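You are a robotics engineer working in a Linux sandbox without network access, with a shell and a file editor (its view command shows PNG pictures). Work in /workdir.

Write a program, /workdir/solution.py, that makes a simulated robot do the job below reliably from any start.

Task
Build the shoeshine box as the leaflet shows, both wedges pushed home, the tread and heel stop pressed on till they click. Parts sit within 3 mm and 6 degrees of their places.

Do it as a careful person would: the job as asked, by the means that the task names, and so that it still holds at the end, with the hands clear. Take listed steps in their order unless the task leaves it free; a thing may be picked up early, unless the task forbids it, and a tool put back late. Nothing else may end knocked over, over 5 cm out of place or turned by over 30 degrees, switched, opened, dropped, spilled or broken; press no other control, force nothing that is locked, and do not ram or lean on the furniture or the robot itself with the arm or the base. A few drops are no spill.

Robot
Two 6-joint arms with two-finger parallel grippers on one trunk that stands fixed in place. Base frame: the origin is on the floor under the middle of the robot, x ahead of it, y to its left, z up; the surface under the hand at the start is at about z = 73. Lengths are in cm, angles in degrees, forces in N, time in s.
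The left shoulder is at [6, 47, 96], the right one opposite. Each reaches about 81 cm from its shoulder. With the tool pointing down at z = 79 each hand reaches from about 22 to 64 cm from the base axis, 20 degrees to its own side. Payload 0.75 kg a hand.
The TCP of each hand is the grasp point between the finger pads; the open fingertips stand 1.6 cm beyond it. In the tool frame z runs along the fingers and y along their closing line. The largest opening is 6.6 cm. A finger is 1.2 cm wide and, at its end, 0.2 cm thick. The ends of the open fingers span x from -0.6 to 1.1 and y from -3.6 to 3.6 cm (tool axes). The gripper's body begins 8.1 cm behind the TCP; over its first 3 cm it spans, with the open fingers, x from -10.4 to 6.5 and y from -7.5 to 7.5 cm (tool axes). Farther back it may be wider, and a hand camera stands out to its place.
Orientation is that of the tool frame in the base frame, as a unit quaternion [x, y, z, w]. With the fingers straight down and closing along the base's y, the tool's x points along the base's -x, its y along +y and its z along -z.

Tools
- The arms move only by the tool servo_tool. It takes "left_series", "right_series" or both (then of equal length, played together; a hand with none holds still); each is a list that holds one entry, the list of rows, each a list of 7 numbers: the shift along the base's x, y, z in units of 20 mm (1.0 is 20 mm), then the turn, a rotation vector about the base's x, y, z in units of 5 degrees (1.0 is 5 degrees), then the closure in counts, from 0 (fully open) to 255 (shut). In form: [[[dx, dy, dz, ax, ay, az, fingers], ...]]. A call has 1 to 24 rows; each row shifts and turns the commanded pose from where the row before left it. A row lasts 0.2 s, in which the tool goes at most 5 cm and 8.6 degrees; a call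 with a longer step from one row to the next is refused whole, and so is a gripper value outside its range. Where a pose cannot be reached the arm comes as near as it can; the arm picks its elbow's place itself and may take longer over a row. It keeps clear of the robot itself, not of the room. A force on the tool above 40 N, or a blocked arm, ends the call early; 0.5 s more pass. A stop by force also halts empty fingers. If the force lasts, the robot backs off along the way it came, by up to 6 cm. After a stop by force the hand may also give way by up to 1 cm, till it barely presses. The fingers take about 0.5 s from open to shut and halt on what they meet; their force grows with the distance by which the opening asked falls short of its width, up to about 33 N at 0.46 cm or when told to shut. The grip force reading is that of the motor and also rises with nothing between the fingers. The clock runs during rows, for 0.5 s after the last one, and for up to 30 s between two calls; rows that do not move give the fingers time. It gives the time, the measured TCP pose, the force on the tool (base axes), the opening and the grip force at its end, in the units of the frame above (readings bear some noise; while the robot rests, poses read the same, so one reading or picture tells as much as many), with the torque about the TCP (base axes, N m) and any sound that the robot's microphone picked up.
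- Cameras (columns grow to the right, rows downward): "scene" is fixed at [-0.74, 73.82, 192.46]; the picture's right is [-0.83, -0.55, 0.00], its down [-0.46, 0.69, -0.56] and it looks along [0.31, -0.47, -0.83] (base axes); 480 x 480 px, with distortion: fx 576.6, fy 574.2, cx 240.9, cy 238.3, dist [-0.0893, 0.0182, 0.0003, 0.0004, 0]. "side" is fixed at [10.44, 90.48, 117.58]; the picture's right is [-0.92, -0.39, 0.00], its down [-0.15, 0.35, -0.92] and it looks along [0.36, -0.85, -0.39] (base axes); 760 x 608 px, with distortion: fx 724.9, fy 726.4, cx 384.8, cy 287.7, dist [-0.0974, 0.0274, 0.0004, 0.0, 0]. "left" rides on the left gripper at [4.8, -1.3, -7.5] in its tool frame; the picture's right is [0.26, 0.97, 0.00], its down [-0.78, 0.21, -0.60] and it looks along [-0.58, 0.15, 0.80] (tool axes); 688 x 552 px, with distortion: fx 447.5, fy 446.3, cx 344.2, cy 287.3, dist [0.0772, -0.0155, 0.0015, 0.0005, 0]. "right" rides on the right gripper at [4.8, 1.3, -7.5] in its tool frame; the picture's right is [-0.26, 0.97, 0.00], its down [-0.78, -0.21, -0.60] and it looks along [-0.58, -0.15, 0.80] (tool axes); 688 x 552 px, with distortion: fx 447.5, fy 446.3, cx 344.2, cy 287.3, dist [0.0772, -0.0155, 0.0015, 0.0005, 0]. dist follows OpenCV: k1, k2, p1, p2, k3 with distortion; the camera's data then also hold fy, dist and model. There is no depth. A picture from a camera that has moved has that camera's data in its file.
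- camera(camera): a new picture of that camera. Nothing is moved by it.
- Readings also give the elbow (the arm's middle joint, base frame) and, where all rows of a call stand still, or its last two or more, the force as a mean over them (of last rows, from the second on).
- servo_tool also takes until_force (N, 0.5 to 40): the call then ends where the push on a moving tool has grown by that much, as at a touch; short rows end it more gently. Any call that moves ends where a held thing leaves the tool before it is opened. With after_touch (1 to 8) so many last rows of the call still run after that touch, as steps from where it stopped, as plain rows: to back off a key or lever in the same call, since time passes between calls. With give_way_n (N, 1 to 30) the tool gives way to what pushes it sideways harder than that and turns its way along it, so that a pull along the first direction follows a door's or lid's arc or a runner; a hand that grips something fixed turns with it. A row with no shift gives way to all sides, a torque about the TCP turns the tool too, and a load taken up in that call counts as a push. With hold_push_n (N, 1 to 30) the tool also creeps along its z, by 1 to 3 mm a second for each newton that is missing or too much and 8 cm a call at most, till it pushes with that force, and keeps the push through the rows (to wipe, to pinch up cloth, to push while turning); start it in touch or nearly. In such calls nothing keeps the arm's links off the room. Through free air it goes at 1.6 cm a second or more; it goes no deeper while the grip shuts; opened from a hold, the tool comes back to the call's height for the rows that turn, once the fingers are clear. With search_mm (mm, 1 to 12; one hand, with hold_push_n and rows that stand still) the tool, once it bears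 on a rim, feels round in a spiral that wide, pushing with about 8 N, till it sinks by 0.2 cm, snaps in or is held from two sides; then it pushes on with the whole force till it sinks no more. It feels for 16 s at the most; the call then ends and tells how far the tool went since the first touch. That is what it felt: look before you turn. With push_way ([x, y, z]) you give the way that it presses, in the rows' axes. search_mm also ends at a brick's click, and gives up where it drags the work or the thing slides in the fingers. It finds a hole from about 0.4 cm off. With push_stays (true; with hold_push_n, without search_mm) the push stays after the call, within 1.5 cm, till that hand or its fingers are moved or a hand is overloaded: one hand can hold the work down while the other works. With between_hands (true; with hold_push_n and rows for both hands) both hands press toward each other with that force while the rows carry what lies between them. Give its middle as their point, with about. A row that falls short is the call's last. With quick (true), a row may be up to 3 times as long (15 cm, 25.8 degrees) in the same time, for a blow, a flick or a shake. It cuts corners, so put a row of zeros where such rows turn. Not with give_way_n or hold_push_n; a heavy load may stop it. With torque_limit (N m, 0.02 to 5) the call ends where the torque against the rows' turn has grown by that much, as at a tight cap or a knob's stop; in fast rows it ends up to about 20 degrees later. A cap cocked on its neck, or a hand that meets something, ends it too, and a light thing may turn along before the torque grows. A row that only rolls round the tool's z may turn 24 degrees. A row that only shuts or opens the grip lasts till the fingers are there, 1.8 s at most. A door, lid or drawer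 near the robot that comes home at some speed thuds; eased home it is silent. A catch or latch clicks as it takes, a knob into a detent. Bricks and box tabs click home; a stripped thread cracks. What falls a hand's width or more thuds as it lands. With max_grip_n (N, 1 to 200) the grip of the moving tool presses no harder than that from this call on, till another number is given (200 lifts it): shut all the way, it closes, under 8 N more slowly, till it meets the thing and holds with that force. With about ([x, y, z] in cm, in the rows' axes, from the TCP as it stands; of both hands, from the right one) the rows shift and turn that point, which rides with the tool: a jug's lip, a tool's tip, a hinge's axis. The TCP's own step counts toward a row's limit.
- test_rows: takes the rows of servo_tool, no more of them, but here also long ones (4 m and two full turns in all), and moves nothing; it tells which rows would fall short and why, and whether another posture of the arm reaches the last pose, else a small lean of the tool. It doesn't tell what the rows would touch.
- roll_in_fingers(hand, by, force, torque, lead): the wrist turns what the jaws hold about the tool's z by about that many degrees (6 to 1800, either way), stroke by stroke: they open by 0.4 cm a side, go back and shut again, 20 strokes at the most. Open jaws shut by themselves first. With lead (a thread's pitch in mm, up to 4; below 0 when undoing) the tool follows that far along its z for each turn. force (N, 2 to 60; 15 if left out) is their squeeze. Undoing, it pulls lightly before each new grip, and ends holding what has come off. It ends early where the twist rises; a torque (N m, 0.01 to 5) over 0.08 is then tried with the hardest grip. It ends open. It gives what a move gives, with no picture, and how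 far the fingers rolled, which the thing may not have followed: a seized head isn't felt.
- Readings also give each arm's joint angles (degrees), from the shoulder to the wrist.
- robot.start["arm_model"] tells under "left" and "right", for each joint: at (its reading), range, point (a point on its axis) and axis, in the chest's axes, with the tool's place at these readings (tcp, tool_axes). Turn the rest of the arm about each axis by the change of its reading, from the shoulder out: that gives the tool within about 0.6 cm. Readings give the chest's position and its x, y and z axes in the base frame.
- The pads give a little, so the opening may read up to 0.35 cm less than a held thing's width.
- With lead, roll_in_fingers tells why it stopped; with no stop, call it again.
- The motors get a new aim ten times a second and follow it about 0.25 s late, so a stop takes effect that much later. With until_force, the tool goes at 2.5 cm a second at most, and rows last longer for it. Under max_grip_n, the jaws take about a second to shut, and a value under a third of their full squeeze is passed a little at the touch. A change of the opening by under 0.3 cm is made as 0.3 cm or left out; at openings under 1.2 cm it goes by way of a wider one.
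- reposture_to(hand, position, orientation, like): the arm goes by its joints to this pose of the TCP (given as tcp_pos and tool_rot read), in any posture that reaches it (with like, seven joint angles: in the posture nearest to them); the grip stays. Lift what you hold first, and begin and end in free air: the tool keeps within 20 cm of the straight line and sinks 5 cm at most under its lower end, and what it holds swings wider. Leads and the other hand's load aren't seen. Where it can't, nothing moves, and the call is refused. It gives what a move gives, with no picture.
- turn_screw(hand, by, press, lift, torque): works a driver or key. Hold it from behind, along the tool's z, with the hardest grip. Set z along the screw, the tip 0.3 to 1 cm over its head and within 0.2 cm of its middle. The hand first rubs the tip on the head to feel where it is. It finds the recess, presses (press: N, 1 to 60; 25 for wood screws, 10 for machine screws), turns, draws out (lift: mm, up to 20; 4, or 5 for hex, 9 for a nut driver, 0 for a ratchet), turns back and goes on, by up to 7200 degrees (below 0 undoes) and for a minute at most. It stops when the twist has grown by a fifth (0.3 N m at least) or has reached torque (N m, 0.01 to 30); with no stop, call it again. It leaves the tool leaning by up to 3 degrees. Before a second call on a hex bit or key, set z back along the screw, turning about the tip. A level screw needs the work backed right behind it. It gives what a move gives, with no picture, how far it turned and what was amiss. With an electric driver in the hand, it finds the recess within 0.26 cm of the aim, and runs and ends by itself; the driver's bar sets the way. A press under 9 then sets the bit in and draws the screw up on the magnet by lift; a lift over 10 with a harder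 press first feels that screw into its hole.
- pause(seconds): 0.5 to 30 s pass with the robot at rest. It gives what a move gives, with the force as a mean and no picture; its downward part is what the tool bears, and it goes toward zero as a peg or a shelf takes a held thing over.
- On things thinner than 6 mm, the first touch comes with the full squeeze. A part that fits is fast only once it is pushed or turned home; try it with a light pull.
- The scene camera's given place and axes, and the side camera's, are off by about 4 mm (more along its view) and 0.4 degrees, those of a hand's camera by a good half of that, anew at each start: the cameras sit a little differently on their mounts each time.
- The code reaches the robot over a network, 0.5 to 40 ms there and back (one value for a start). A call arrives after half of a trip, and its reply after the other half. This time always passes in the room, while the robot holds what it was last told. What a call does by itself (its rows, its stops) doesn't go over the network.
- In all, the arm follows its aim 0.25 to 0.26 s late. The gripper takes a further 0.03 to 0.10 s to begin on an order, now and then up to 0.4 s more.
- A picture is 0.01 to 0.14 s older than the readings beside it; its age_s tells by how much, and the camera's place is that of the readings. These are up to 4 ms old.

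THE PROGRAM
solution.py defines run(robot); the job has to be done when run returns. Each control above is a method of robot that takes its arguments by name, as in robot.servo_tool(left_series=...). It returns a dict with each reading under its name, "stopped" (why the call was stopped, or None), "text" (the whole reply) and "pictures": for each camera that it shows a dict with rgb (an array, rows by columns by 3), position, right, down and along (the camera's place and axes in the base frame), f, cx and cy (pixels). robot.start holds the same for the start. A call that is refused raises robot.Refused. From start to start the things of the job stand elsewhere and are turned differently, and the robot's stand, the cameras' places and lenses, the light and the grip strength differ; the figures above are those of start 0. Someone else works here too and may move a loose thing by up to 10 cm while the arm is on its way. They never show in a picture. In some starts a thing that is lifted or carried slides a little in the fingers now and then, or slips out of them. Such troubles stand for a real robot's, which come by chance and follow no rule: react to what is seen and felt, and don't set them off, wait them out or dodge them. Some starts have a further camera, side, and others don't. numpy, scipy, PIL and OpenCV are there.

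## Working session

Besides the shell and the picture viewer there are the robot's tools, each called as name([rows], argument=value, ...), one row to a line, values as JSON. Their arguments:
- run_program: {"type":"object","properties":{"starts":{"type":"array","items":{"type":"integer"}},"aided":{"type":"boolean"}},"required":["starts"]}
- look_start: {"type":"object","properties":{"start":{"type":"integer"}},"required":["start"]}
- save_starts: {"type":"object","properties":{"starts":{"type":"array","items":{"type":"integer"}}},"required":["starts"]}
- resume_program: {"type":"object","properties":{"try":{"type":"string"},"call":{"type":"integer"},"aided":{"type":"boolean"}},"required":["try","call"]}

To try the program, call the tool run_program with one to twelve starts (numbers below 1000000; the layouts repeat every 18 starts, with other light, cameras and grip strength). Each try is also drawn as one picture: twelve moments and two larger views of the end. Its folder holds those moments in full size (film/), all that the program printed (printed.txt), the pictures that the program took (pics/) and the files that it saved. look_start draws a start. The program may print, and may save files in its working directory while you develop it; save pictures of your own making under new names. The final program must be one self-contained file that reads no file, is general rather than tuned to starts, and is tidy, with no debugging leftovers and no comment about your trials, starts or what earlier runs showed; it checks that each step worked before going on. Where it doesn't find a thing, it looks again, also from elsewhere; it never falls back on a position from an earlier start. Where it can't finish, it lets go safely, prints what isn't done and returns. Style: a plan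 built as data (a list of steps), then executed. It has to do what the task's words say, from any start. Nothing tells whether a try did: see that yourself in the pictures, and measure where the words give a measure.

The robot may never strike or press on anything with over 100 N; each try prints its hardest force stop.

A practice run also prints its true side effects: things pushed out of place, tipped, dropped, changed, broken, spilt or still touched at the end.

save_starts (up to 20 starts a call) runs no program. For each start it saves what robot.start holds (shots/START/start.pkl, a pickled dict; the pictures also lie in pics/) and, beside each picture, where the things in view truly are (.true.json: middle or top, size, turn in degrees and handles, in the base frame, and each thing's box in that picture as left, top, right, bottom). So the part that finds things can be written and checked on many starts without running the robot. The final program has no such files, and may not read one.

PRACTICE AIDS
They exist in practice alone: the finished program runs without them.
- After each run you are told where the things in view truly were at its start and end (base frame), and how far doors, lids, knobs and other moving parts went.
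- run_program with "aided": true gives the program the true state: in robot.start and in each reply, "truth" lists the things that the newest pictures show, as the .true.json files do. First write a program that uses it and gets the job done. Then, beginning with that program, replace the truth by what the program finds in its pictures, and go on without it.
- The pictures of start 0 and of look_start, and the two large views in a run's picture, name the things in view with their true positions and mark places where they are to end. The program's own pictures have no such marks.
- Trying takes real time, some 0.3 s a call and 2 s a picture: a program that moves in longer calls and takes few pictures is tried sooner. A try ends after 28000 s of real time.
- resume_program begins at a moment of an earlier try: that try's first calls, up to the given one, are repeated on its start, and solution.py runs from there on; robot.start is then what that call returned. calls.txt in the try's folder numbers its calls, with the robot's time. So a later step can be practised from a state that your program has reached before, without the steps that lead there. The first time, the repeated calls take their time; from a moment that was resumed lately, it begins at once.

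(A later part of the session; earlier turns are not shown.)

```bash
cd /workdir; bash dev/cut.sh 024_start40 200 600 "  fit\|pushed" 200 | head -120
```

```text
 200 closed 1.81 1.84 [0.06 0.08 0.04 0.15 0.08 0.08]
 215 hint floor 0.86 [0.19 -0.07 -0.04]
 215 site 2.31 [41.52 2.77] 94.87 from [41.52 2.77] 94.87 to 94.87 False
 215 ==== checkpoint put in the end board no. 1 clock 535.5 cpu 120
 222 hint end board 0.8 [-0.06 0.01 0.01]
 222 grasp left end board 5.06 3.0 [0.61 0.04 -0.79] [0.05 -0.61 -0.79] [50.63 47.45 52.53 25.74 49.24 133.4 ]
 224 fit 1 | end board 1 94 0.85 [0.05 0. -0.02 -0.08 -0.1 0.03]
 228 at grasp [0.09 -0.05 0.03 -0.01 -0.2 -0.02]
 229 closed 2.92 3.0 [0.07 0.13 0.01 0.03 0. 0.08]
 240 fit 3 | floor 1 331 0.87 [0.08 0.04 -0.01 -0.05 0.03 -0.19] | end board 1 293 0.85 [0.05 -0.27 0.11 -0.88 -0.32 -0.11]
 240 fit 3 | floor 1 331 0.87 [-0.01 -0. -0.01 -0.07 0.02 -0.01] | end board 1 292 0.85 [0. -0. 0. -0.01 -0.01 0.02]
 240 seen 3.31 [0.04 -0.53 -0.02 0.04 -0.52 0.02]
 257 fit 9 | floor 1 957 0.85 [0.01 0. -0.04 0.05 0.03 0.08] | end board 1 837 0.86 [-0.02 0.03 -0.02 0.12 0.05 0. ]
 257 fit 9 | floor 1 958 0.83 [-0.01 -0.01 0. 0.11 -0.03 0.1 ] | end board 1 837 0.86 [0. -0. -0. -0. -0.01 0.01]
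 257 seen 1.89 [-0.05 -0.24 -0. -0.05 -0.23 0. ]
 258 mouth 1.84 [-0.03 -0.29 -0.01 -0.03 -0.26 0.01]
 260 dipped [0.03 -0.12 -0.05 -0.14 -0.08 0.05]
 261 pecked 0.81 [0.06 -0.59 0. 0.06 -0.58 -0. ] [-5.4, 2.7, -3.9]
 273 fit 4 | floor 1 330 0.97 [0.02 -0.01 -0.01 0.04 -0.02 -0. ] | end board 1 400 0.80 [-0.02 -0.08 -0.03 0.04 -0.1 -0.31]
 273 fit 4 | end board 1 400 0.80 [0. -0.01 0. 0. -0.04 -0.01]
 273 MISFIT end board [-0.03 -0.03 0.05 -0.03 -0.03 0.06] [-0.09 0.11 0.07] 0.8
 273 ==== checkpoint put in the end board no. 2 clock 675.7 cpu 128
 281 hint end board 0.8 [-0.05 0. -0. ]
 281 grasp left end board 0.0 3.0 [0. 0. -1.] [0. 0. -1.] [43.76 27.5 79.63 -0.67 71.27 -42.02]
 284 fit 1 | end board 1 123 0.79 [0.02 -0.01 -0. -0.03 0.04 -0.03]
 288 at grasp [0.08 0.03 -0.03 -0.01 -0.12 -0.06]
 289 closed 2.92 3.0 [0.08 0.03 -0.02 -0.01 -0.12 -0.18]
 299 fit 3 | end board 2 408 0.85 [0.01 0.01 -0.02 0. -0.01 0.06] | end board 1 346 0.81 [0.05 -0.11 0.08 -0.27 -0.29 0. ]
 299 fit 3 | floor 1 276 0.85 [-0. 0. -0. -0.02 -0.03 0.01] | end board 1 345 0.83 [0. 0. -0. 0.03 -0.05 0.02]
 299 seen 3.31 [-0.14 -1. -0.01 -0.14 -1.02 0.01]
 314 fit 9 | end board 2 1183 0.83 [-0.01 -0. 0. -0. -0. -0.04] | end board 1 1049 0.86 [0.01 -0.01 0. 0.03 -0.02 0.02]
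 314 fit 9 | floor 1 1115 0.89 [0. 0.01 -0. -0.02 0.03 0.02] | end board 1 1055 0.86 [0. 0. -0.01 0.01 -0.01 -0.01]
 314 seen 1.7 [0.04 -0.27 0. 0.04 -0.27 -0. ]
 314 mouth 1.7 [0.04 -0.27 0. 0.04 -0.27 -0. ]
 315 dipped [0.01 0.1 0. 0.19 -0.03 0.09]
 316 pecked 0.89 [0.07 -0.38 -0. 0.07 -0.37 0. ] [5.0, -4.5, 0.1]
 330 fit 4 | end board 2 388 0.86 [-0.05 -0.03 0.02 0.04 0.03 -0.06] | end board 1 390 0.83 [-0.11 0.27 -0.19 0.51 0. -0.09]
 330 fit 4 | end board 1 388 0.83 [0. 0.01 0. 0.01 0. -0. ]
 330 MISFIT end board [0.03 -0. 0.02 0.03 0.01 0.04] [-0.06 0.16 -0.06] 0.83
 330 ==== checkpoint put in the side board no. 1 clock 789.6 cpu 133
 339 hint side board 0.82 [-0.03 -0.04 0.01]
 339 grasp left side board 1.05 0.9 [-0.02 0.38 -0.92] [0.03 -0.38 -0.92] [41.4 50.05 62. 18.67 51.29 -53.92]
 343 fit 1 | side board 1 118 0.90 [0.02 -0.01 0. 0.03 0.04 0.05]
 347 at grasp [0.05 0.02 -0.04 0.03 -0.13 -0.14]
 348 closed 0.81 0.9 [0.05 0.01 -0.03 0.02 -0.14 -0.06]
 360 fit 3 | end board 3 545 0.84 [-0.05 -0.04 0.01 -0.03 0.02 0.16] | side board 1 293 0.81 [0.07 -0.17 0.09 0.06 -0.8 -0.24]
 360 fit 3 | end board 1 200 0.86 [0. 0.03 -0. 0.05 0.09 0. ] | end board 1 158 0.88 [-0. -0.05 -0.02 -0.16 -0.09 0.05] | side board 1 293 0.84 [-0.01 0. 0. 0.01 0.2 0.01]
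 360 seen 9.4 [-0.15 -0.13 0.05 -0.15 0.02 -0.05]
 377 fit 9 | end board 3 1930 0.82 [0.01 0.03 0. 0.01 0.08 0.01] | side board 1 973 0.85 [0.01 -0.02 -0. -0.17 -0.03 -0.07]
 377 fit 9 | end board 1 631 0.86 [0.01 0.01 -0. 0.06 -0.07 -0.06] | end board 1 674 0.83 [-0.01 -0.01 0. -0.02 0.03 -0.1 ] | side board 1 974 0.85 [0. 0. -0.01 0.01 -0. 0.01]
 377 seen 4.12 [0. -0.01 -0.04 0. 0.02 0.04]
 377 mouth 4.12 [0. -0.01 -0.04 0. 0.02 0.04]
 378 pecked 2.93 [0.05 -0.08 -0.02 0.05 -0.05 0.02] [-9.2, 8.0, -2.5]
 392 fit 3 | end board 3 468 0.51 [-0.01 -0.04 0.01 0.04 0.02 0.08] | side board 1 298 0.84 [0.08 -0.28 -0.02 -3.08 -0.6 0.28]
 392 fit 3 | end board 1 216 0.25 [-0.02 -0.03 0. 0.07 0.02 0.14] | end board 1 131 0.81 [-0.01 0.02 -0. 0.05 0. -0.11] | side board 1 294 0.85 [0. 0.01 -0. -0.05 -0.03 -0.02]
 392 seen 3.87 [0. -0.04 -0.62 0.04 -0.1 0.62]
 395 mouth 3.99 [0.03 -0.01 -0.01 0.03 -0.07 0.01]
 396 pecked 3.21 [0.01 -0.04 -0.01 0.01 -0.03 0.01] [-2.7, 1.3, -2.8]
 402 fit 3 | end board 3 364 0.61 [0.03 0.02 0.01 -0.03 -0.04 -0.27] | side board 1 338 0.85 [-0.04 0.06 0.01 0.79 0.2 0.08]
 402 fit 3 | end board 1 142 0.21 [0.01 -0.01 0. 0.01 -0.03 -0.09] | end board 1 114 0.84 [0.01 0.01 0. 0.03 -0.08 0.02] | side board 1 338 0.86 [-0. 0. 0. 0.01 -0.01 0.01]
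 402 seen 3.75 [0.15 0.09 0.15 0.15 -0.06 -0.15]
 407 mouth 4.01 [0.08 -0.04 0.01 0.08 -0.07 -0.01]
 408 pecked 3.46 [-0.04 -0.02 -0.06 -0.04 -0.17 0.06] [6.9, -6.6, 0.8]
 415 fit 3 | end board 3 468 0.60 [0.01 0.04 -0.04 0.03 -0.07 0.03] | side board 1 340 0.77 [-0.01 0.12 0.04 1.03 0.2 -0.12]
 415 fit 3 | end board 1 160 0.13 [-0.01 0.02 -0. 0.07 0.11 0.03] | end board 1 202 0.82 [-0.01 -0.01 -0.01 -0.05 0.01 -0.01] | side board 1 341 0.78 [0. -0. 0. -0. 0. 0.]
 415 seen 4.17 [-0.15 -0.01 0.16 -0.14 0.01 -0.16]
 415 mouth 4.17 [-0.15 -0.01 0.16 -0.14 0.01 -0.16]
 416 pecked 3.7 [-0.52 -0.2 -0.17 -0.52 -0.16 0.17] [0.2, -0.5, 0.2]
 422 fit 3 | end board 3 467 0.51 [0.07 -0.1 -0. 0.02 0.04 0.02] | side board 1 399 0.77 [-0.02 0.12 0.02 1.66 0.16 -0.2 ]
 422 fit 3 | end board 1 148 0.12 [-0. -0.01 0. 0. 0.05 -0.04] | end board 1 202 0.65 [0. 0.01 -0. 0.13 0.04 -0.02] | side board 1 398 0.78 [-0. 0. -0. 0.01 0.02 0. ]
 422 seen 4.17 [0.15 0.04 0.29 0.16 0.11 -0.29]
 425 mouth 3.99 [-0.03 0.07 -0.01 -0.03 0.11 0.01]
 426 pecked 3.14 [-0.04 0.11 -0.02 -0.04 0.12 0.02] [-3.5, 2.3, -2.0]
 437 fit 3 | end board 3 413 0.72 [-0.15 0.23 -0.02 -0.07 0.02 0.3 ] | side board 1 359 0.53 [-0.04 0.25 -0.04 3.51 -0.05 -0.13]
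 437 fit 3 | end board 1 55 0.08 [0. -0. -0. 0.01 0. 0.02] | end board 1 211 0.83 [-0.02 0. 0.02 -0.18 -0.05 0.08] | side board 1 357 0.83 [-0.01 0.11 0. 1.15 0.08 0.15]
 437 SLID side board 0.53 0.86 [0.01 0.03 -0. 0.28 0.08 0.24]
 437 fit 3 | end board 3 360 0.73 [-0.04 0.03 -0.02 -0.04 0.04 0.02] | side board 1 362 0.85 [-0. 0.01 0.03 0.05 -0.07 0.02]
 437 fit 3 | end board 1 57 0.09 [0.01 -0.02 -0. -0.01 -0.01 0.06] | end board 1 153 0.84 [0.03 -0. 0.01 0. -0.07 0.02] | side board 1 360 0.84 [-0. 0. -0. -0. -0. -0.]
 437 seen 3.77 [-0.28 -0.07 1.05 -0.19 -0.02 -1.05]
 440 mouth 3.86 [0.03 -0.05 0.01 0.03 -0.07 -0.01]
 441 pecked 3.35 [-0.08 -0.05 -0.05 -0.08 0.01 0.05] [-1.3, 0.0, -1.7]
 447 fit 3 | end board 3 347 0.58 [-0.01 0.06 0.01 -0.01 -0. 0.01] | side board 1 365 0.82 [-0.04 0.16 0. 1.67 0.39 -0.2 ]
 447 fit 3 | end board 1 33 0.07 [-0. -0. -0. -0. -0. -0.04] | end board 1 155 0.38 [0.01 0.01 -0. -0.05 -0.07 0.02] | side board 1 364 0.82 [-0. 0. 0. 0.01 0.02 0. ]
 447 seen 3.79 [0.13 0.03 0.3 0.13 0.15 -0.3 ]
 452 mouth 4.01 [-0.03 0.07 -0.06 -0.03 0.09 0.06]
 453 pecked 3.15 [0.08 0.14 -0. 0.08 0.13 0. ] [0.2, -0.9, 0.1]
 466 fit 3 | end board 3 410 0.57 [-0.12 -0.01 -0. -0.01 0.04 0.29] | side board 1 376 0.83 [0.02 0.34 0.01 3.99 -0.09 -0.23]
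 466 fit 3 | end board 1 50 0.14 [0.01 -0.02 -0. -0.01 -0. -0.05] | end board 1 134 0.48 [0.02 0.06 0. 0.29 -0.04 0.27] | side board 1 371 0.83 [-0. 0. 0. 0.02 0.01 0.03]
 466 seen 3.9 [-0.13 -0.28 0.82 -0.07 0.05 -0.82]
 471 mouth 3.84 [-0.01 -0.29 0.03 -0.01 -0.24 -0.03]
 472 pecked 3.68 [0.05 -0.46 -0.07 0.05 -0.45 0.07] [-3.6, 4.3, 0.2]
 478 fit 3 | end board 3 316 0.71 [0.08 0.03 -0.03 -0.03 -0.02 -0.12] | side board 1 371 0.80 [-0.04 -0.04 0. -0.56 0.32 -0.26]
 478 fit 3 | end board 1 32 0.05 [0. 0. 0. 0. -0.01 0.01] | end board 1 150 0.73 [-0.02 0.06 0.01 0.35 -0.06 -0.35] | side board 1 373 0.80 [-0. -0. -0. -0.02 0.05 -0.01]
 478 seen 3.91 [0.08 0.04 -0.06 0.08 -0.17 0.06]
 479 mouth 3.95 [0.07 0.01 -0.06 0.07 -0.17 0.06]
 480 pecked 3.37 [0.16 -0.21 -0.03 0.16 -0.28 0.03] [-0.7, 2.0, -2.9]
 490 fit 3 | end board 3 334 0.68 [-0.04 -0.09 0.02 0.05 0.02 0.24] | side board 1 379 0.80 [-0.02 0.01 -0.02 -0.02 0.3 0.25]
 490 fit 3 | end board 1 47 0.15 [-0. -0. -0. 0. 0. 0.03] | end board 1 152 0.85 [-0.02 0.07 0.01 0.68 0.02 -0.23] | side board 1 378 0.81 [0. 0. -0. -0.02 0.02 0.02]
 490 seen 4.11 [0.1 -0.08 -0.03 0.1 -0.17 0.03]
 495 mouth 4.03 [0.04 -0.17 -0.04 0.04 -0.22 0.04]
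 496 pecked 3.89 [0.02 -0.3 -0.11 0.02 -0.42 0.11] [-5.1, 9.8, 6.6]
put in the side board no. 1: the side board does not go in
 (SlantedInsertion if kind is END else Insertion)(shop, arm, seat).run()
 498 ==== checkpoint put in the side board no. 1 clock 1094.7 cpu 155
 527 hint end board 0.73 [-0.07 0.2 0.09]
 527 stock [('end board', 0.06, 26), ('end board', 0.79, 298), ('floor', 0.88, 390)]
 527 hint bridge 0.93 [-0.03 0.02 -0.01]
 527 hint fittings board 0.88 [0. -0. 0.02]
 527 hint footrest 0.87 [0.01 -0. 0.02]
 527 hint tread 0.96 [-0.01 -0.01 0.05]
 527 hint wedge 0.85 [0.01 0.01 -0.02]
 527 hint pillar 0.65 [0.01 0.01 0.01]
 527 found pillar [0.72 0.65] [55.99 -14.75 75.8 ] [0. -0. 1.]
 527 hint pillar 0.77 [-0. 0. 0.01]
 527 found pillar [0.84 0.73] [32.47 -38.68 75.79] [0. 0.01 1. ]
 527 hint heel stop 0.8 [0.04 0.01 0.07]
 527 found heel stop [0.87 0.8 ] [39.36 -38.54 73.66] [-0. 1. -0.02]
 527 ==== checkpoint put in the side board no. 1 clock 1157.3 cpu 173
 530 fit 1 | side board 1 87 0.14 [-0.02 0.07 0. 0.43 -0.1 -0.06]
 530 SLID side board 0.14 0.68 [0.05 0.19 -0.15 5.69 -15.85 2.25]
```

View /workdir/runs/024_start40/film.png

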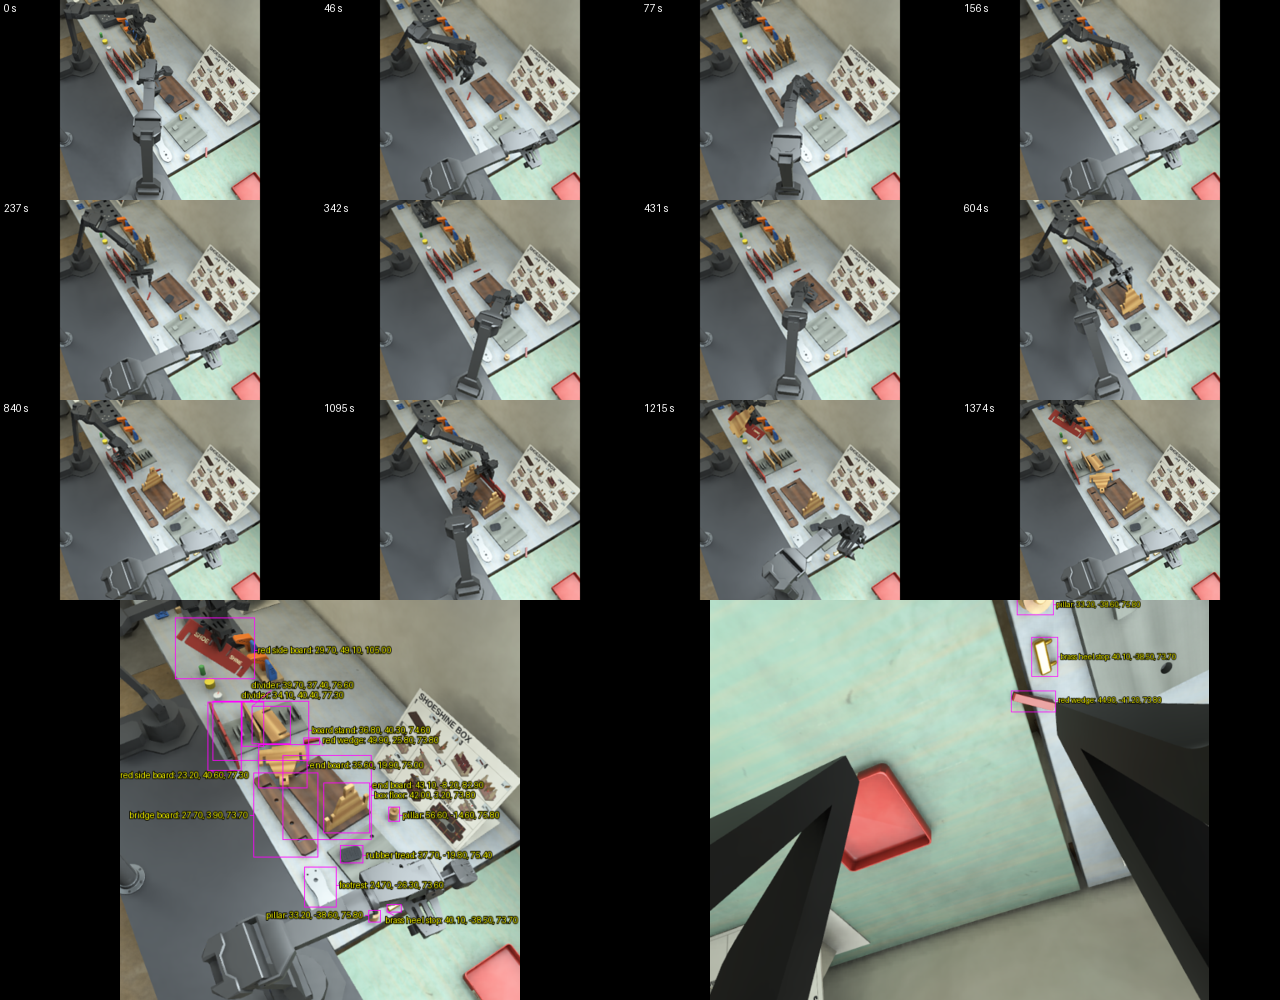

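```bash
cd /workdir; bash dev/cut.sh 024_start40 376 396 "" 200; grep -n "^def " dev/lab.py; sed -n '/^def track/,/^def /p' dev/lab.py; cat src/30*
```

```text
 377 fit 9 | end board 3 1930 0.82 [0.01 0.03 0. 0.01 0.08 0.01] | side board 1 973 0.85 [0.01 -0.02 -0. -0.17 -0.03 -0.07]
 377 fit 9 | end board 1 631 0.86 [0.01 0.01 -0. 0.06 -0.07 -0.06] | end board 1 674 0.83 [-0.01 -0.01 0. -0.02 0.03 -0.1 ] | side board 1 974 0.85 [0. 0. -0.01 0.01 -0. 0.01]
 377 seen 4.12 [0. -0.01 -0.04 0. 0.02 0.04]
 377 mouth 4.12 [0. -0.01 -0.04 0. 0.02 0.04]
 378 pecked 2.93 [0.05 -0.08 -0.02 0.05 -0.05 0.02] [-9.2, 8.0, -2.5]
 379 pushed 2.82 [0.02 -0.21 -0.11 0.02 -0.12 0.11] [-13.6, 12.7, 3.3]
 380 pushed 2.77 [0.01 -0.22 -0.11 0.01 -0.17 0.11] [-6.7, 6.3, 5.4]
 381 pushed 2.78 [-0.02 -0.23 -0.11 -0.02 -0.25 0.11] [-3.6, 5.1, 6.8]
 392 fit 3 | end board 3 468 0.51 [-0.01 -0.04 0.01 0.04 0.02 0.08] | side board 1 298 0.84 [0.08 -0.28 -0.02 -3.08 -0.6 0.28]
 392 fit 3 | end board 1 216 0.25 [-0.02 -0.03 0. 0.07 0.02 0.14] | end board 1 131 0.81 [-0.01 0.02 -0. 0.05 0. -0.11] | side board 1 294 0.85 [0. 0.01 -0. -0.05 -0.03 -0.02]
 392 seen 3.87 [0. -0.04 -0.62 0.04 -0.1 0.62]
 395 mouth 3.99 [0.03 -0.01 -0.01 0.03 -0.07 0.01]
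 396 pecked 3.21 [0.01 -0.04 -0.01 0.01 -0.03 0.01] [-2.7, 1.3, -2.8]
6:def readlog(path):
12:def srun(s): return f"{'007' if s<9 else '008'}_start{s}"
13:def readq(r,h):
17:def load(run,cal=ZERO):
27:def true_things(truth):
36:def overlay(v,things,scale=1,others=None,gamma=1):
42:def sheet(ims,cols,scale=1,path='/tmp/a.png'):
49:def runviews(run,cal,first=0):
58:def fingers(v,im,scale=1):
64:def crop(v,im,point,r,scale=1):
67:def survey_of(s,which=1):
71:def aims_of(L):
83:def ck(run,call):
87:def logof(run):
90:def views(run,cal,a,b,first=0):
98:def track(run,name,a,b,first=0,side=None,tol=0.25):
106:def label(im,s):
108:def rectify(v,pose,xs,zs,y,s=60,g=0.75):
def track(run,name,a,b,first=0,side=None,tol=0.25):
    old=[]
    for i,(n,kw,r) in enumerate(logof(run)):
        if a<=i+first<=b and n=='camera':
            for t in r.get('truth',[]):
                key=np.r_[t['centre'],t['yaw']/8,t['tilt']/8]
                if name in t['name'] and not any(np.abs(key-o).max()<tol for o in old[-8:]):
                    old.append(key); print(i+first,t['name'],t['centre'],t['yaw'],t['tilt'])
def label(im,s):


# ---------------------------------------------------------------- driving the soft arms

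SAG = np.array([(0.05, -0.36, 0.04, 0, -0.05, 0), (0, 1.74, 0.85, 2.3, 1.8, 0)])
FRICTION = np.array([(0.08, 0.07, 0.31, 0.08, 0.12, 0.08), (0, 0.84, 0.14, 0, 0, 0)])
STIFFNESS = np.array([1.25, 6.8, 8.0, 1.05, 2.0, 0.5])
WIDEST = 6.6
ROW_UNITS = np.array([2, 2, 2, 5, 5, 5])


class Arm:
    """What is known of one arm: its readings, the pose it was last told, and what it holds."""

    def __init__(self, side, calibration):
        self.side, self.calibration, self.nominal = side, calibration, Linkage(side)
        self.q = self.opening = self.aim = self.held = self.grasp = self.grip = self.squeezed = None
        self.closure, self.trim, self.adrift = 0, np.zeros(6), True

    @property
    def linkage(self):
        return self.calibration[self.side]

    @property
    def tool(self):
        return self.linkage.forward(self.q)

    @property
    def slipped(self):
        return self.opening < max(self.squeezed - 0.7, self.squeezed / 2)

    @property
    def hold(self):
        """The grasp with which the part is truly held."""
        return replace(self.grip, pose=inverse(self.grasp))

    def solve(self, tool):
        return self.linkage.solve(tool)

    def read(self, reply):
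        rotation = Rotation.from_quat(reply[self.side + "_tool_rot"]).as_matrix()
        self.q = self.nominal.solve(frame(rotation, reply[self.side + "_tcp_pos"]))
        joints = np.delete(reply[self.side + "_joint angles"], 2)
        if not np.abs(self.q - joints).max() < 0.3:
            self.q = joints
        self.opening = reply[self.side + "_opening"]
        if self.held:
            self.held.pose = self.tool @ self.grasp

    def aim_for(self, q, way=0.0):
        """The pose to ask for, so that joints that are going this way (-1 to 1 each) come to read q."""
        load = -self.nominal.twists(q, carry(self.nominal.forward(q), -12 * Z))[2]
        lag = SAG[0] + SAG[1] * load - way * (FRICTION[0] + FRICTION[1] * np.abs(load)) + self.trim
        return self.nominal.forward(q - lag)

    def aim_to_push(self, tool, force):
        """The pose to ask for, so that the fingertips push with a force while the tool stands in a pose."""
        q = self.solve(tool)
        torques = np.degrees(self.linkage.twists(q, carry(tool, TIP * Z))[:3]).T @ force / 100
        return self.aim_for(q + torques / STIFFNESS, np.clip((self.solve(shifted(tool, unit(force))) - q) / 0.4, -1, 1))

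    def aims_along(self, path, dwell):
        """Aims for a path of joint angles that make up for sag and friction, and then rest on its end."""
        way, aims = np.zeros(6), []
        for step, q in zip(np.diff(np.vstack([self.q, path]), axis=0), path):
            way = np.clip(way + step / 0.2, -1, 1)
            aims.append(self.aim_for(q, way))
        return aims + aims[-1:] * dwell + [self.aim_for(path[-1])]

    def rows_to(self, aims):
        rows = []
        for aim in aims:
            for pose in between(self.aim, aim, 4.8, 8.3):
                rows.append([*(twist_to(self.aim, pose) / ROW_UNITS).tolist(), self.closure])
                self.aim = pose
        return rows


class Rig:
    """The robot's controls, with the readings kept up to date."""

    def __init__(self, robot):
        self.robot = robot
        self.calibration = {side: Linkage(side) for side in SIDES}
        self.arms = {side: Arm(side, self.calibration) for side in SIDES}
        self.reply, self.snaps = robot.start, 0
        for arm in self.arms.values():
            arm.read(robot.start)
            arm.aim = arm.aim_for(arm.q)

    def other(self, arm):
        return next(a for a in self.arms.values() if a is not arm)

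    def call(self, control, **arguments):
        try:
            self.reply = getattr(self.robot, control)(**arguments)
        except self.robot.Refused as refusal:
            raise Trouble(f"{control} was refused: {refusal}") from refusal
        for arm in self.arms.values():
            arm.read(self.reply)
        self.snaps += str(self.reply.get("heard")).count("snap")
        note("  heard", self.reply["heard"]) if self.reply.get("heard") else None
        return self.reply

    def picture(self, arm):
        picture = self.robot.camera(camera=arm.side)["pictures"][arm.side]
        return View(arm.side, picture, {a.side: (a.q, a.opening) for a in self.arms.values()}, self.calibration)

    def play(self, aims, **options):
        """Sends each arm through its aims. Returns why it was cut short, if it was."""
        series = {arm: arm.rows_to(poses) for arm, poses in aims.items()}
        count = max(map(len, series.values()))
        for arm, rows in series.items():
            rows += [[0] * 6 + [arm.closure]] * (count - len(rows))
        for first in range(0, count, 24):
            reply = self.call("servo_tool", **{f"{arm.side}_series": [rows[first:first + 24]]
                                               for arm, rows in series.items()}, **options)
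            short = reply["stopped"] or next((key for key in reply if "out of reach" in key), None)
            if short:
                for arm in series:
                    arm.aim, arm.adrift = arm.nominal.forward(arm.q), True
                return short
        return None

    def anchor(self, arm):
        """Makes the pose that the arm was last told known exactly."""
        aim = arm.aim_for(arm.q)
        self.call("reposture_to", hand=arm.side, position=aim[:3, 3].tolist(),
                  orientation=Rotation.from_matrix(aim[:3, :3]).as_quat().tolist())
        arm.aim, arm.adrift = aim, False

    def follow(self, arm, path, dwell=0):
        """Goes along a path of joint angles on which nothing should stop the arm."""
        short = self.play({arm: arm.aims_along(path, dwell)})
        if short:
            raise Trouble(f"the {arm.side} arm stopped: {short}")

    def line(self, arm, goal, step=1.0, start=None):
        """Joint angles along the straight way of the tool to a goal."""
        path = arm.solve(between(arm.tool if start is None else start, goal, step, 3 * step))
        if np.isnan(path).any():
            raise Trouble(f"the {arm.side} arm is too short")
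        return path

    def slide(self, arm, goal, step=1.0):
        self.follow(arm, self.line(arm, goal, step), dwell=2)

    def settle(self, arm, goal, point=None, within=(0.1, 0.1, 0.15), step=1.0, tries=5):
        """Slides to a goal in free air, and corrects till a point that rides with the tool is where it should be."""
        local = np.zeros(3) if point is None else carry(inverse(arm.tool), point)
        for _ in range(tries):
            self.slide(arm, goal, step)
            arm.trim += 0.45 * np.clip(arm.q - arm.solve(goal), -1, 1)
            if (np.abs(carry(arm.tool, local) - carry(goal, local)) < within).all():
                return

    def grip(self, arm, opening):
        closure = int(np.clip(round(255 * (1 - opening / WIDEST)), 0, 255))
        if closure != arm.closure:
            arm.closure = closure
            self.play({arm: [arm.aim] * 2})
```

```bash
cd /workdir; cat > /tmp/t.py <<'E'
exec(open('/workdir/dev/lab.py').read())
run='024_start40'
L=logof(run)
for i in (359,376,384,386,388,390,391):
    n,kw,r=L[i]
    if n=='camera':
        for t in r['truth']:
            if t['name'] in('end board','red side board','box floor') and t['centre'][1]<25: print(i,t['name'],t['centre'],t['yaw'],t['tilt'])
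print([ (i,L[i][0]) for i in range(374,393)])
shop,_=ck(run,330)
V=views(run,shop.rig.calibration,374,392)
print(len(V))
sheet([cv2.rotate(v.rgb,cv2.ROTATE_180) for v in V],3,0.75)
E
python /tmp/t.py; sed -n 42,48p dev/lab.py;  sed -n 83,97p dev/lab.py
```

```text
388 box floor [42.2, 2.8, 73.8] -85.0 0
388 red side board [48.3, 3.4, 81.9] 96.0 3
388 end board [41.0, 13.9, 83.6] -175.0 2
388 end board [43.2, -8.6, 82.9] -175.0 0
[(374, 'servo_tool'), (375, 'servo_tool'), (376, 'servo_tool'), (377, 'camera'), (378, 'servo_tool'), (379, 'servo_tool'), (380, 'servo_tool'), (381, 'servo_tool'), (382, 'servo_tool'), (383, 'servo_tool'), (384, 'servo_tool'), (385, 'servo_tool'), (386, 'servo_tool'), (387, 'camera'), (388, 'camera'), (389, 'servo_tool'), (390, 'servo_tool'), (391, 'servo_tool'), (392, 'camera')]
def sheet(ims,cols,scale=1,path='/tmp/a.png'):
    H=max(i.shape[0] for i in ims); W=max(i.shape[1] for i in ims)
    ims=[cv2.copyMakeBorder(i,0,H-i.shape[0],0,W-i.shape[1],0) for i in ims]
    if scale!=1: ims=[cv2.resize(i,None,fx=scale,fy=scale,interpolation=cv2.INTER_AREA if scale<1 else cv2.INTER_CUBIC) for i in ims]
    while len(ims)%cols: ims.append(ims[0]*0)
    cv2.imwrite(path,np.vstack([np.hstack(ims[k:k+cols]) for k in range(0,len(ims),cols)]))
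exec(open('/workdir/dev/logw.py').read()); exec(open('/workdir/dev/hooks.py').read())
def ck(run,call):
    ns=sorted(int(os.path.basename(f)[2:-4]) for f in glob.glob(f'/workdir/runs/{run}/ck*.pkl')); n=max(k for k in ns if k<=call)
    return restore(f'/workdir/runs/{run}/ck{n}.pkl')[0]
_LOGS={}
def logof(run):
    if run not in _LOGS: _LOGS[run]=readlog(f'/workdir/runs/{run}/log.pkl')
    return _LOGS[run]
def views(run,cal,a,b,first=0):
    L=logof(run); V={}; last=L[0][2]
    for i,(n,kw,r) in enumerate(L):
        if 'left_tcp_pos' in r: last=r
        if a<=i+first<=b and n=='camera':
            for c,p in r['pictures'].items():
                p=dict(p,rgb=cv2.imdecode(p['rgb'],1)[...,::-1].copy()); V[i+first]=View(c,p,{h:(readq(last,h),last[h+'_opening']) for h in SIDES},cal)
    return VTraceback (most recent call last):
  File "/tmp/t.py", line 10, in <module>
    shop,_=ck(run,330)
    ^^^^^^
TypeError: cannot unpack non-iterable Workshop object
```

```bash
cd /workdir; cat > /tmp/t.py <<'E'
exec(open('/workdir/dev/lab.py').read())
run='024_start40'
L=logof(run)
for i in range(355,405):
    n,kw,r=L[i]
    if n=='camera':
        print(i,[(t['name'][:5],t['centre'],t['yaw'],t['tilt']) for t in r['truth'] if t['name'] in('end board','red side board','box floor') and t['centre'][1]<25])
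shop=ck(run,330)
V=views(run,shop.rig.calibration,374,392)
print(len(V))
sheet([label(cv2.rotate(v.rgb[...,::-1].copy(),cv2.ROTATE_180),str(k)) for k,v in V.items()],2,0.8)
A=shop.arms[0]
for i in range(376,385):
    r=L[i][2]
    if 'left_tcp_pos' in r:
        T=A.linkage.forward(readq(r,'left')); print(i,T[:3,3].round(2),T[:3,:3].T.round(3).ravel(),r['left_wrist_force'],r['left_torque'])
E
python /tmp/t.py
```

```text
357 [('box f', [42.1, 2.8, 73.8], -85.0, 0), ('red s', [48.3, 3.3, 87.5], 95.0, 0), ('end b', [41.1, 14.3, 82.9], -175.0, 0), ('end b', [43.2, -8.6, 82.9], -175.0, 0)]
360 [('box f', [42.1, 2.8, 73.8], -85.0, 0), ('red s', [48.4, 3.2, 87.6], 95.0, 0), ('end b', [41.1, 14.3, 82.9], -175.0, 0), ('end b', [43.2, -8.6, 82.9], -175.0, 0)]
364 [('box f', [42.1, 2.8, 73.8], -85.0, 0), ('red s', [48.2, 3.4, 82.1], 96.0, 1), ('end b', [41.1, 14.3, 82.9], -175.0, 0), ('end b', [43.2, -8.6, 82.9], -175.0, 0)]
365 [('box f', [42.1, 2.8, 73.8], -85.0, 0), ('red s', [48.2, 3.4, 82.1], 96.0, 1), ('end b', [41.1, 14.3, 82.9], -175.0, 0), ('end b', [43.2, -8.6, 82.9], -175.0, 0)]
367 [('box f', [42.1, 2.8, 73.8], -85.0, 0), ('red s', [48.3, 3.4, 82.1], 95.0, 1), ('end b', [41.1, 14.3, 82.9], -175.0, 0), ('end b', [43.2, -8.6, 82.9], -175.0, 0)]
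369 [('box f', [42.1, 2.8, 73.8], -85.0, 0), ('red s', [48.3, 3.4, 82.2], 95.0, 1), ('end b', [41.1, 14.3, 82.9], -175.0, 0), ('end b', [43.2, -8.6, 82.9], -175.0, 0)]
373 [('box f', [42.1, 2.8, 73.8], -85.0, 0), ('red s', [48.3, 3.4, 82.2], 95.0, 1), ('end b', [41.1, 14.3, 82.9], -175.0, 0), ('end b', [43.2, -8.6, 82.9], -175.0, 0)]
377 [('box f', [42.1, 2.8, 73.8], -85.0, 0), ('red s', [48.3, 3.4, 82.3], 95.0, 1), ('end b', [41.1, 14.3, 82.9], -175.0, 0), ('end b', [43.2, -8.6, 82.9], -175.0, 0)]
387 [('box f', [42.2, 2.8, 73.8], -85.0, 0), ('red s', [48.3, 3.4, 81.9], 96.0, 3), ('end b', [41.0, 14.0, 83.6], -175.0, 2), ('end b', [43.2, -8.6, 82.9], -175.0, 0)]
388 [('box f', [42.2, 2.8, 73.8], -85.0, 0), ('red s', [48.3, 3.4, 81.9], 96.0, 3), ('end b', [41.0, 13.9, 83.6], -175.0, 2), ('end b', [43.2, -8.6, 82.9], -175.0, 0)]
392 [('box f', [42.2, 2.8, 73.8], -85.0, 0), ('red s', [48.3, 3.4, 82.1], 96.0, 3), ('end b', [41.0, 13.9, 83.6], -175.0, 2), ('end b', [43.2, -8.6, 82.9], -175.0, 0)]
399 [('box f', [42.2, 2.8, 73.8], -85.0, 0), ('red s', [48.3, 3.5, 82.0], 95.0, 1), ('end b', [41.0, 14.0, 84.4], -175.0, 4), ('end b', [43.1, -8.6, 82.9], -175.0, 0)]
400 [('box f', [42.2, 2.8, 73.8], -85.0, 0), ('red s', [48.3, 3.5, 82.0], 95.0, 1), ('end b', [41.0, 14.0, 84.4], -175.0, 4), ('end b', [43.1, -8.6, 82.9], -175.0, 0)]
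402 [('box f', [42.2, 2.8, 73.8], -85.0, 0), ('red s', [48.2, 3.5, 82.0], 95.0, 1), ('end b', [41.0, 14.0, 84.4], -175.0, 4), ('end b', [43.1, -8.6, 82.9], -175.0, 0)]
4
376 [47.74  3.57 84.92] [-0.09  0.92 -0.38  1.    0.09 -0.01  0.02 -0.38 -0.92] [0.3, 0.0, -2.0] [-0.03, 0.02, 0.04]
378 [47.81  3.62 83.73] [-0.09  0.92 -0.38  1.    0.09 -0.01  0.02 -0.38 -0.92] [-9.2, 8.0, -2.5] [-0.19, -0.25, 0.16]
379 [47.91  3.62 83.62] [-0.09  0.92 -0.39  1.    0.09 -0.01  0.02 -0.39 -0.92] [-13.6, 12.7, 3.3] [-0.3, -0.08, 0.1]
380 [47.94  3.62 83.57] [-0.09  0.92 -0.39  1.    0.09 -0.01  0.02 -0.39 -0.92] [-6.7, 6.3, 5.4] [-0.33, -0.08, 0.06]
381 [47.98  3.59 83.58] [-0.09  0.92 -0.39  0.99  0.09 -0.01  0.03 -0.39 -0.92] [-3.6, 5.1, 6.8] [-0.3, 0.01, -0.06]
382 [47.87  3.65 83.89] [-0.09  0.92 -0.38  1.    0.09 -0.02  0.02 -0.38 -0.92] [5.0, -5.6, -7.9] [-0.34, -0.26, 0.07]
383 [47.76  3.58 84.14] [-0.09  0.92 -0.38  1.    0.09 -0.01  0.02 -0.38 -0.93] [4.0, -3.3, -5.6] [-0.33, -0.11, 0.14]
384 [47.75  3.62 84.16] [-0.09  0.92 -0.38  1.    0.09 -0.01  0.02 -0.38 -0.93] [5.2, -5.3, -5.9] [-0.35, -0.16, 0.03]
```

View /tmp/a.png

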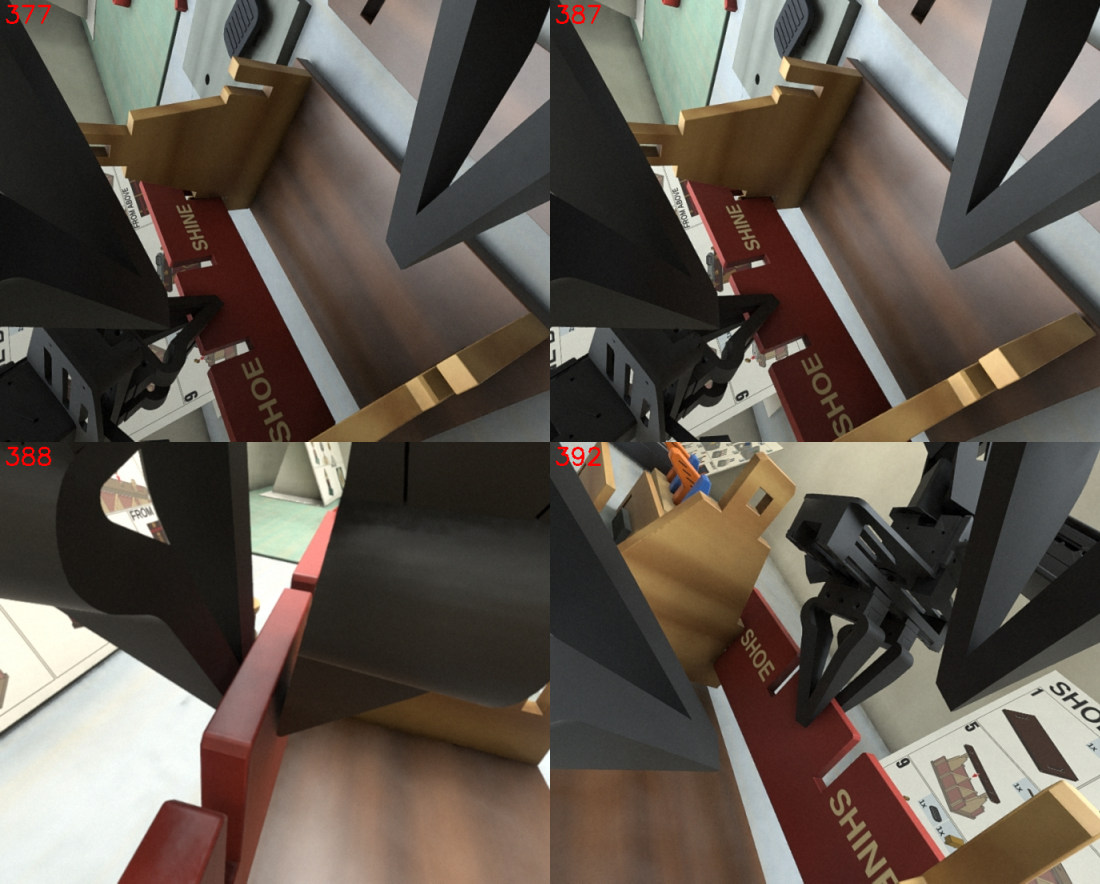

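```bash
cd /workdir; cat dev/pecks.py; python dev/pecks.py 024; python dev/pecks.py 021
```

```text
import glob,sys,os,re,collections
S=collections.defaultdict(list)
for d in sorted(x for p in sys.argv[1:] for x in glob.glob('/workdir/runs/'+p+'*')):
    cur=None;n=0
    for l in open(d+'/out.txt'):
        if '==== checkpoint' in l:
            if cur and n: S[cur].append(str(n)+bad)
            cur=re.sub(r' no\. \d','',l.split('checkpoint ')[1].split(' clock')[0]); n=0; bad=''
        if ' pecked' in l: n+=1
        if 'does not go in' in l or 'not sit right' in l: bad='!'
    if cur and n: S[cur].append(str(n)+bad)
for k,v in S.items(): print(k,' '.join(v))
put in the end board 2 1 1 1 1 1 1 1 1 1 1 1 1 1 1 1
put in the side board 1 1 1 1 1 1 10! 1 1 1 1 1 2 1 1
put in the divider 1 1 2 2 1 1 1 2 1 1 1 1 1 1
put in the bridge 1 2 1 1 2 2 2
put in the wedge 2 2 2 1 1 1 4 1 1 1 1 2 2 3
put in the pillar 1 1 1 1 1 1 1 1 1 1 1 1 1 1
put in the footrest 1 1 1 1 1 1 1
put in the tread 10 2 1 1 1 1
put in the heel stop 1 1 1 1 1 5
put in the end board 1 1 3 2 1 1 1 6! 1 1 6 1 6 1 3 1 1 1 1
put in the side board 1 1 1 1 1 1 1 3 1 1 1 1 1 1 1 1 1
put in the divider 1 1 1 1 1 1 1 4 1 1 1 1 1 3 3 1
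put in the bridge 1 2 1 1 1 1 2 1
put in the wedge 4 3 1 2 1 1 2 1 1 3 1 1 1 2 4 1
put in the pillar 1 1 1 1 1 1 1 1 1 1 1 1 1 1 1 1
put in the footrest 1 2 1 1 1 1 1 1
put in the tread 1 1 1 4 1 5 1 2
put in the heel stop 1 1 1 2 1 1 2 1
```

```bash
cd /workdir; bash dev/cut.sh 024_start39 0 480 "  fit\|pushed\|at grasp\|closed" 170 | head -70; bash dev/cut.sh 024_start39 480 2000 "" 100 | grep -c "move aside"
```

```text
 0 ==== checkpoint find the kit clock 0.0 cpu 1
 56 found side board [0.86] [42.99 28.75 76.95] [0. 0. 1.]
 56 found floor [0.85] [56.82 -1.88 73.59] [-0. -0. 1.]
 56 found bridge [0.93] [34.9 -6.68 73.49] [0. 0. 1.]
 56 found fittings board [0.92] [56.66 -40.89 74.1 ] [0. 0. 1.]
 56 found footrest [0.89] [36.24 -52.25 73.54] [0. -0. 1.]
 56 found wedge [0.92] [44.04 -36.84 73.82] [-0. -0. 1.]
 56 found wedge [0.94] [51.34 -23.12 73.82] [-0. -0. 1.]
 56 found pillar [0.74] [33.57 -32.36 75.84] [-0. 0. 1.]
 56 found pillar [0.71] [44.47 -29.02 75.84] [0. 0. 1.]
 56 found heel stop [0.8] [39.47 -35.83 73.7 ] [-0. 1. -0.]
 56 found tread [0.83] [53.49 -14.8 75.44] [0. -0. 1.]
 56 ==== checkpoint lay the floor ready clock 109.2 cpu 60
 65 hint floor 0.9 [-0.01 -0.06 0.04]
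 65 site 36.42 [46.4 -1. ] 91.0 from [56.87 -1.91] -90.96 to -89.0 True
 65 move aside tread [53.49 -14.8 75.44]
 74 hint tread 0.65 [0.02 -0.03 0.03]
 74 found tread [0.72 0.43] [53.51 -14.83 75.48] [0. 0. 1.]
 74 direct inf stop 5.95 [52.64 -36.44 75.42]
 74 grasp right tread 0.61 4.4 [0.25 -0.03 -0.97] [0.09 0.24 -0.97] [6.92 36.65 95.43 19.1 42.78 106.89]
 78 fit 1 | tread 1 94 0.77 [0. 0.02 -0. 0.04 -0.04 0.08]
 91 fit 1 | tread 1 59 0.38 [-0.02 -0.04 -0.01 -0.05 -0.18 -0.06]
 91 SLID tread 0.38 0.61 [-0.32 -0.83 -1.6 -2.32 1.07 0.35]
 106 hint tread 0.22 [-0.13 -0.11 0.12]
 106 found tread [0.29 0.3 0.33] [53.2 -35.43 76.17] [-0. -0. 1.]
 116 hint tread 0.31 [-0.06 -0.14 0.03]
 116 found tread [0.38 0.25 0.27] [52.58 -36.58 75.41] [0.03 -0. 1. ]
lay the floor ready: the tread is not where it was
 116 ==== checkpoint lay the floor ready clock 313.6 cpu 108
 168 hint bridge 0.94 [-0. 0. 0.]
 168 hint floor 0.87 [0.02 0.06 -0.05]
 168 hint side board 0.85 [-0.01 -0.01 0.01]
 168 hint side board 0.84 [-0.01 0. 0.02]
 168 hint fittings board 0.94 [-0.01 0.01 0.02]
 168 hint footrest 0.86 [-0.01 0.01 -0. ]
 168 hint divider 0.9 [0. -0. 0.]
 168 hint divider 0.89 [-0. 0.01 -0.02]
 168 hint wedge 0.93 [-0. -0. 0.]
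 168 hint wedge 0.03 [-0.09 -0.06 -0. ]
 168 found wedge [0.1 0.95] [59.39 -24.81 73.79] [-0. -0. 1.]
 168 hint pillar 0.75 [-0. 0. 0.]
 168 found pillar [0.82 0.75] [33.57 -32.35 75.84] [-0. 0. 1.]
 168 hint pillar 0.68 [0.01 -0.01 0.03]
 168 found pillar [0.75 0.71] [44.48 -29.03 75.87] [0. -0. 1.]
 168 hint heel stop 0.79 [-0. -0. 0.]
 168 found heel stop [0.86 0.79] [39.47 -35.83 73.7 ] [-0. 1. -0.01]
 168 found tread [0.16 0.13] [51.26 27.25 80.65] [0. 0. 1.]
 168 ==== checkpoint lay the floor ready clock 436.4 cpu 164
 176 hint floor 0.85 [-0.01 0.01 0.05]
 176 site 34.93 [46.4 -1. ] 91.0 from [56.88 -1.84] -90.97 to -89.0 True
 176 move aside bridge [34.88 -6.65 73.7 ]
 183 hint bridge 0.86 [0.06 -0.03 0.03]
 183 direct inf stop 6.03 [50.77 -22.08 73. ]
 183 grasp right bridge 1.05 5.5 [-0. 0.13 -0.99] [0.13 0. -0.99] [30.92 44.2 84.4 -6.27 45.18 -141.45]
 185 fit 1 | bridge 1 166 0.96 [-0.03 -0.03 -0. 0.04 -0.01 0.05]
 197 fit 1 | bridge 1 94 0.94 [0.07 -0.02 0.02 -0.24 0.11 0.02]
 213 hint bridge 0.4 [0.3 -0.01 0.09]
 213 scan bridge False 0.44 [0.29 0.48 0.03]
 213 found bridge [0.51 0.83] [51.04 -22.25 74.78] [-0.06 -0. 1. ]
 213 site 34.93 [46.4 -1. ] 91.0 from [56.88 -1.84] -90.97 to -89.0 True
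 213 move aside bridge [51.04 -22.25 74.78]
 221 hint bridge 0.79 [-0.04 0.02 0.04]
 221 direct inf stop 5.7 [50.77 -22.08 73. ]
 221 grasp right bridge 0.72 5.5 [0.07 0. -1. ] [0. 0. -1.] [29.37 47.83 76.58 -0.84 55.68 -146.62]
 223 fit 1 | bridge 1 165 0.98 [-0.01 -0. -0.01 -0.01 0.02 -0.12]
 236 fit 1 | bridge 1 116 0.97 [-0.05 -0.02 0.03 -0.29 0.23 -0.23]
 251 hint bridge 0.5 [0.33 0.35 0.12]
 251 scan bridge False 0.5 [0.33 0.35 0.12]
 251 found bridge [0.57 0.85] [51.16 -21.96 74.76] [0.06 0. 1. ]
 251 site 34.93 [46.4 -1. ] 91.0 from [56.88 -1.84] -90.97 to -89.0 True
39
```

```bash
cd /workdir; bash dev/cut.sh 024_start39 74 116 "" 170; cat > /tmp/t.py <<'E'
exec(open('/workdir/dev/lab.py').read())
run='024_start39'
track(run,'tread',0,260,tol=.15); track(run,'wedge',0,260); track(run,'bridge',0,260)
shop=ck(run,56)
V=views(run,shop.rig.calibration,76,116)
print(list(V))
ims=[]
for k,v in V.items():
    ims.append(label(cv2.rotate(v.rgb[...,::-1].copy(),cv2.ROTATE_180),str(k)))
sheet(ims[:9],3,0.6)
E
python /tmp/t.py
```

```text
 74 hint tread 0.65 [0.02 -0.03 0.03]
 74 found tread [0.72 0.43] [53.51 -14.83 75.48] [0. 0. 1.]
 74 direct inf stop 5.95 [52.64 -36.44 75.42]
 74 grasp right tread 0.61 4.4 [0.25 -0.03 -0.97] [0.09 0.24 -0.97] [6.92 36.65 95.43 19.1 42.78 106.89]
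 78 fit 1 | tread 1 94 0.77 [0. 0.02 -0. 0.04 -0.04 0.08]
 84 at grasp [0.04 -0. -0.02 0.02 -0.22 -0.02]
 85 closed 3.52 4.4 [0.04 0.01 -0.01 0.02 -0.22 -0.02]
 91 fit 1 | tread 1 59 0.38 [-0.02 -0.04 -0.01 -0.05 -0.18 -0.06]
 91 SLID tread 0.38 0.61 [-0.32 -0.83 -1.6 -2.32 1.07 0.35]
 106 hint tread 0.22 [-0.13 -0.11 0.12]
 106 found tread [0.29 0.3 0.33] [53.2 -35.43 76.17] [-0. -0. 1.]
 116 hint tread 0.31 [-0.06 -0.14 0.03]
 116 found tread [0.38 0.25 0.27] [52.58 -36.58 75.41] [0.03 -0. 1. ]
lay the floor ready: the tread is not where it was
 116 ==== checkpoint lay the floor ready clock 313.6 cpu 108
8 rubber tread [53.4, -14.9, 75.5] -7.0 0
91 rubber tread [52.7, -36.6, 78.2] 70.0 0
99 rubber tread [53.0, -35.7, 75.7] 70.0 13
8 red wedge [51.2, -23.2, 73.8] 119.0 0
8 red wedge [43.9, -36.9, 73.8] -42.0 0
78 red wedge [59.2, -24.9, 73.8] 106.0 0
208 red wedge [59.7, -24.8, 73.8] 106.0 3
236 red wedge [59.7, -24.9, 73.8] 106.0 0
246 red wedge [60.2, -24.7, 73.8] 107.0 3
8 bridge board [34.8, -6.7, 73.7] -91.0 0
197 bridge board [50.6, -22.1, 76.6] -180.0 1
208 bridge board [50.9, -22.3, 74.8] 180.0 4
236 bridge board [50.4, -22.3, 76.6] 180.0 1
[78, 91, 99, 103, 106, 108, 111, 114, 116]
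```

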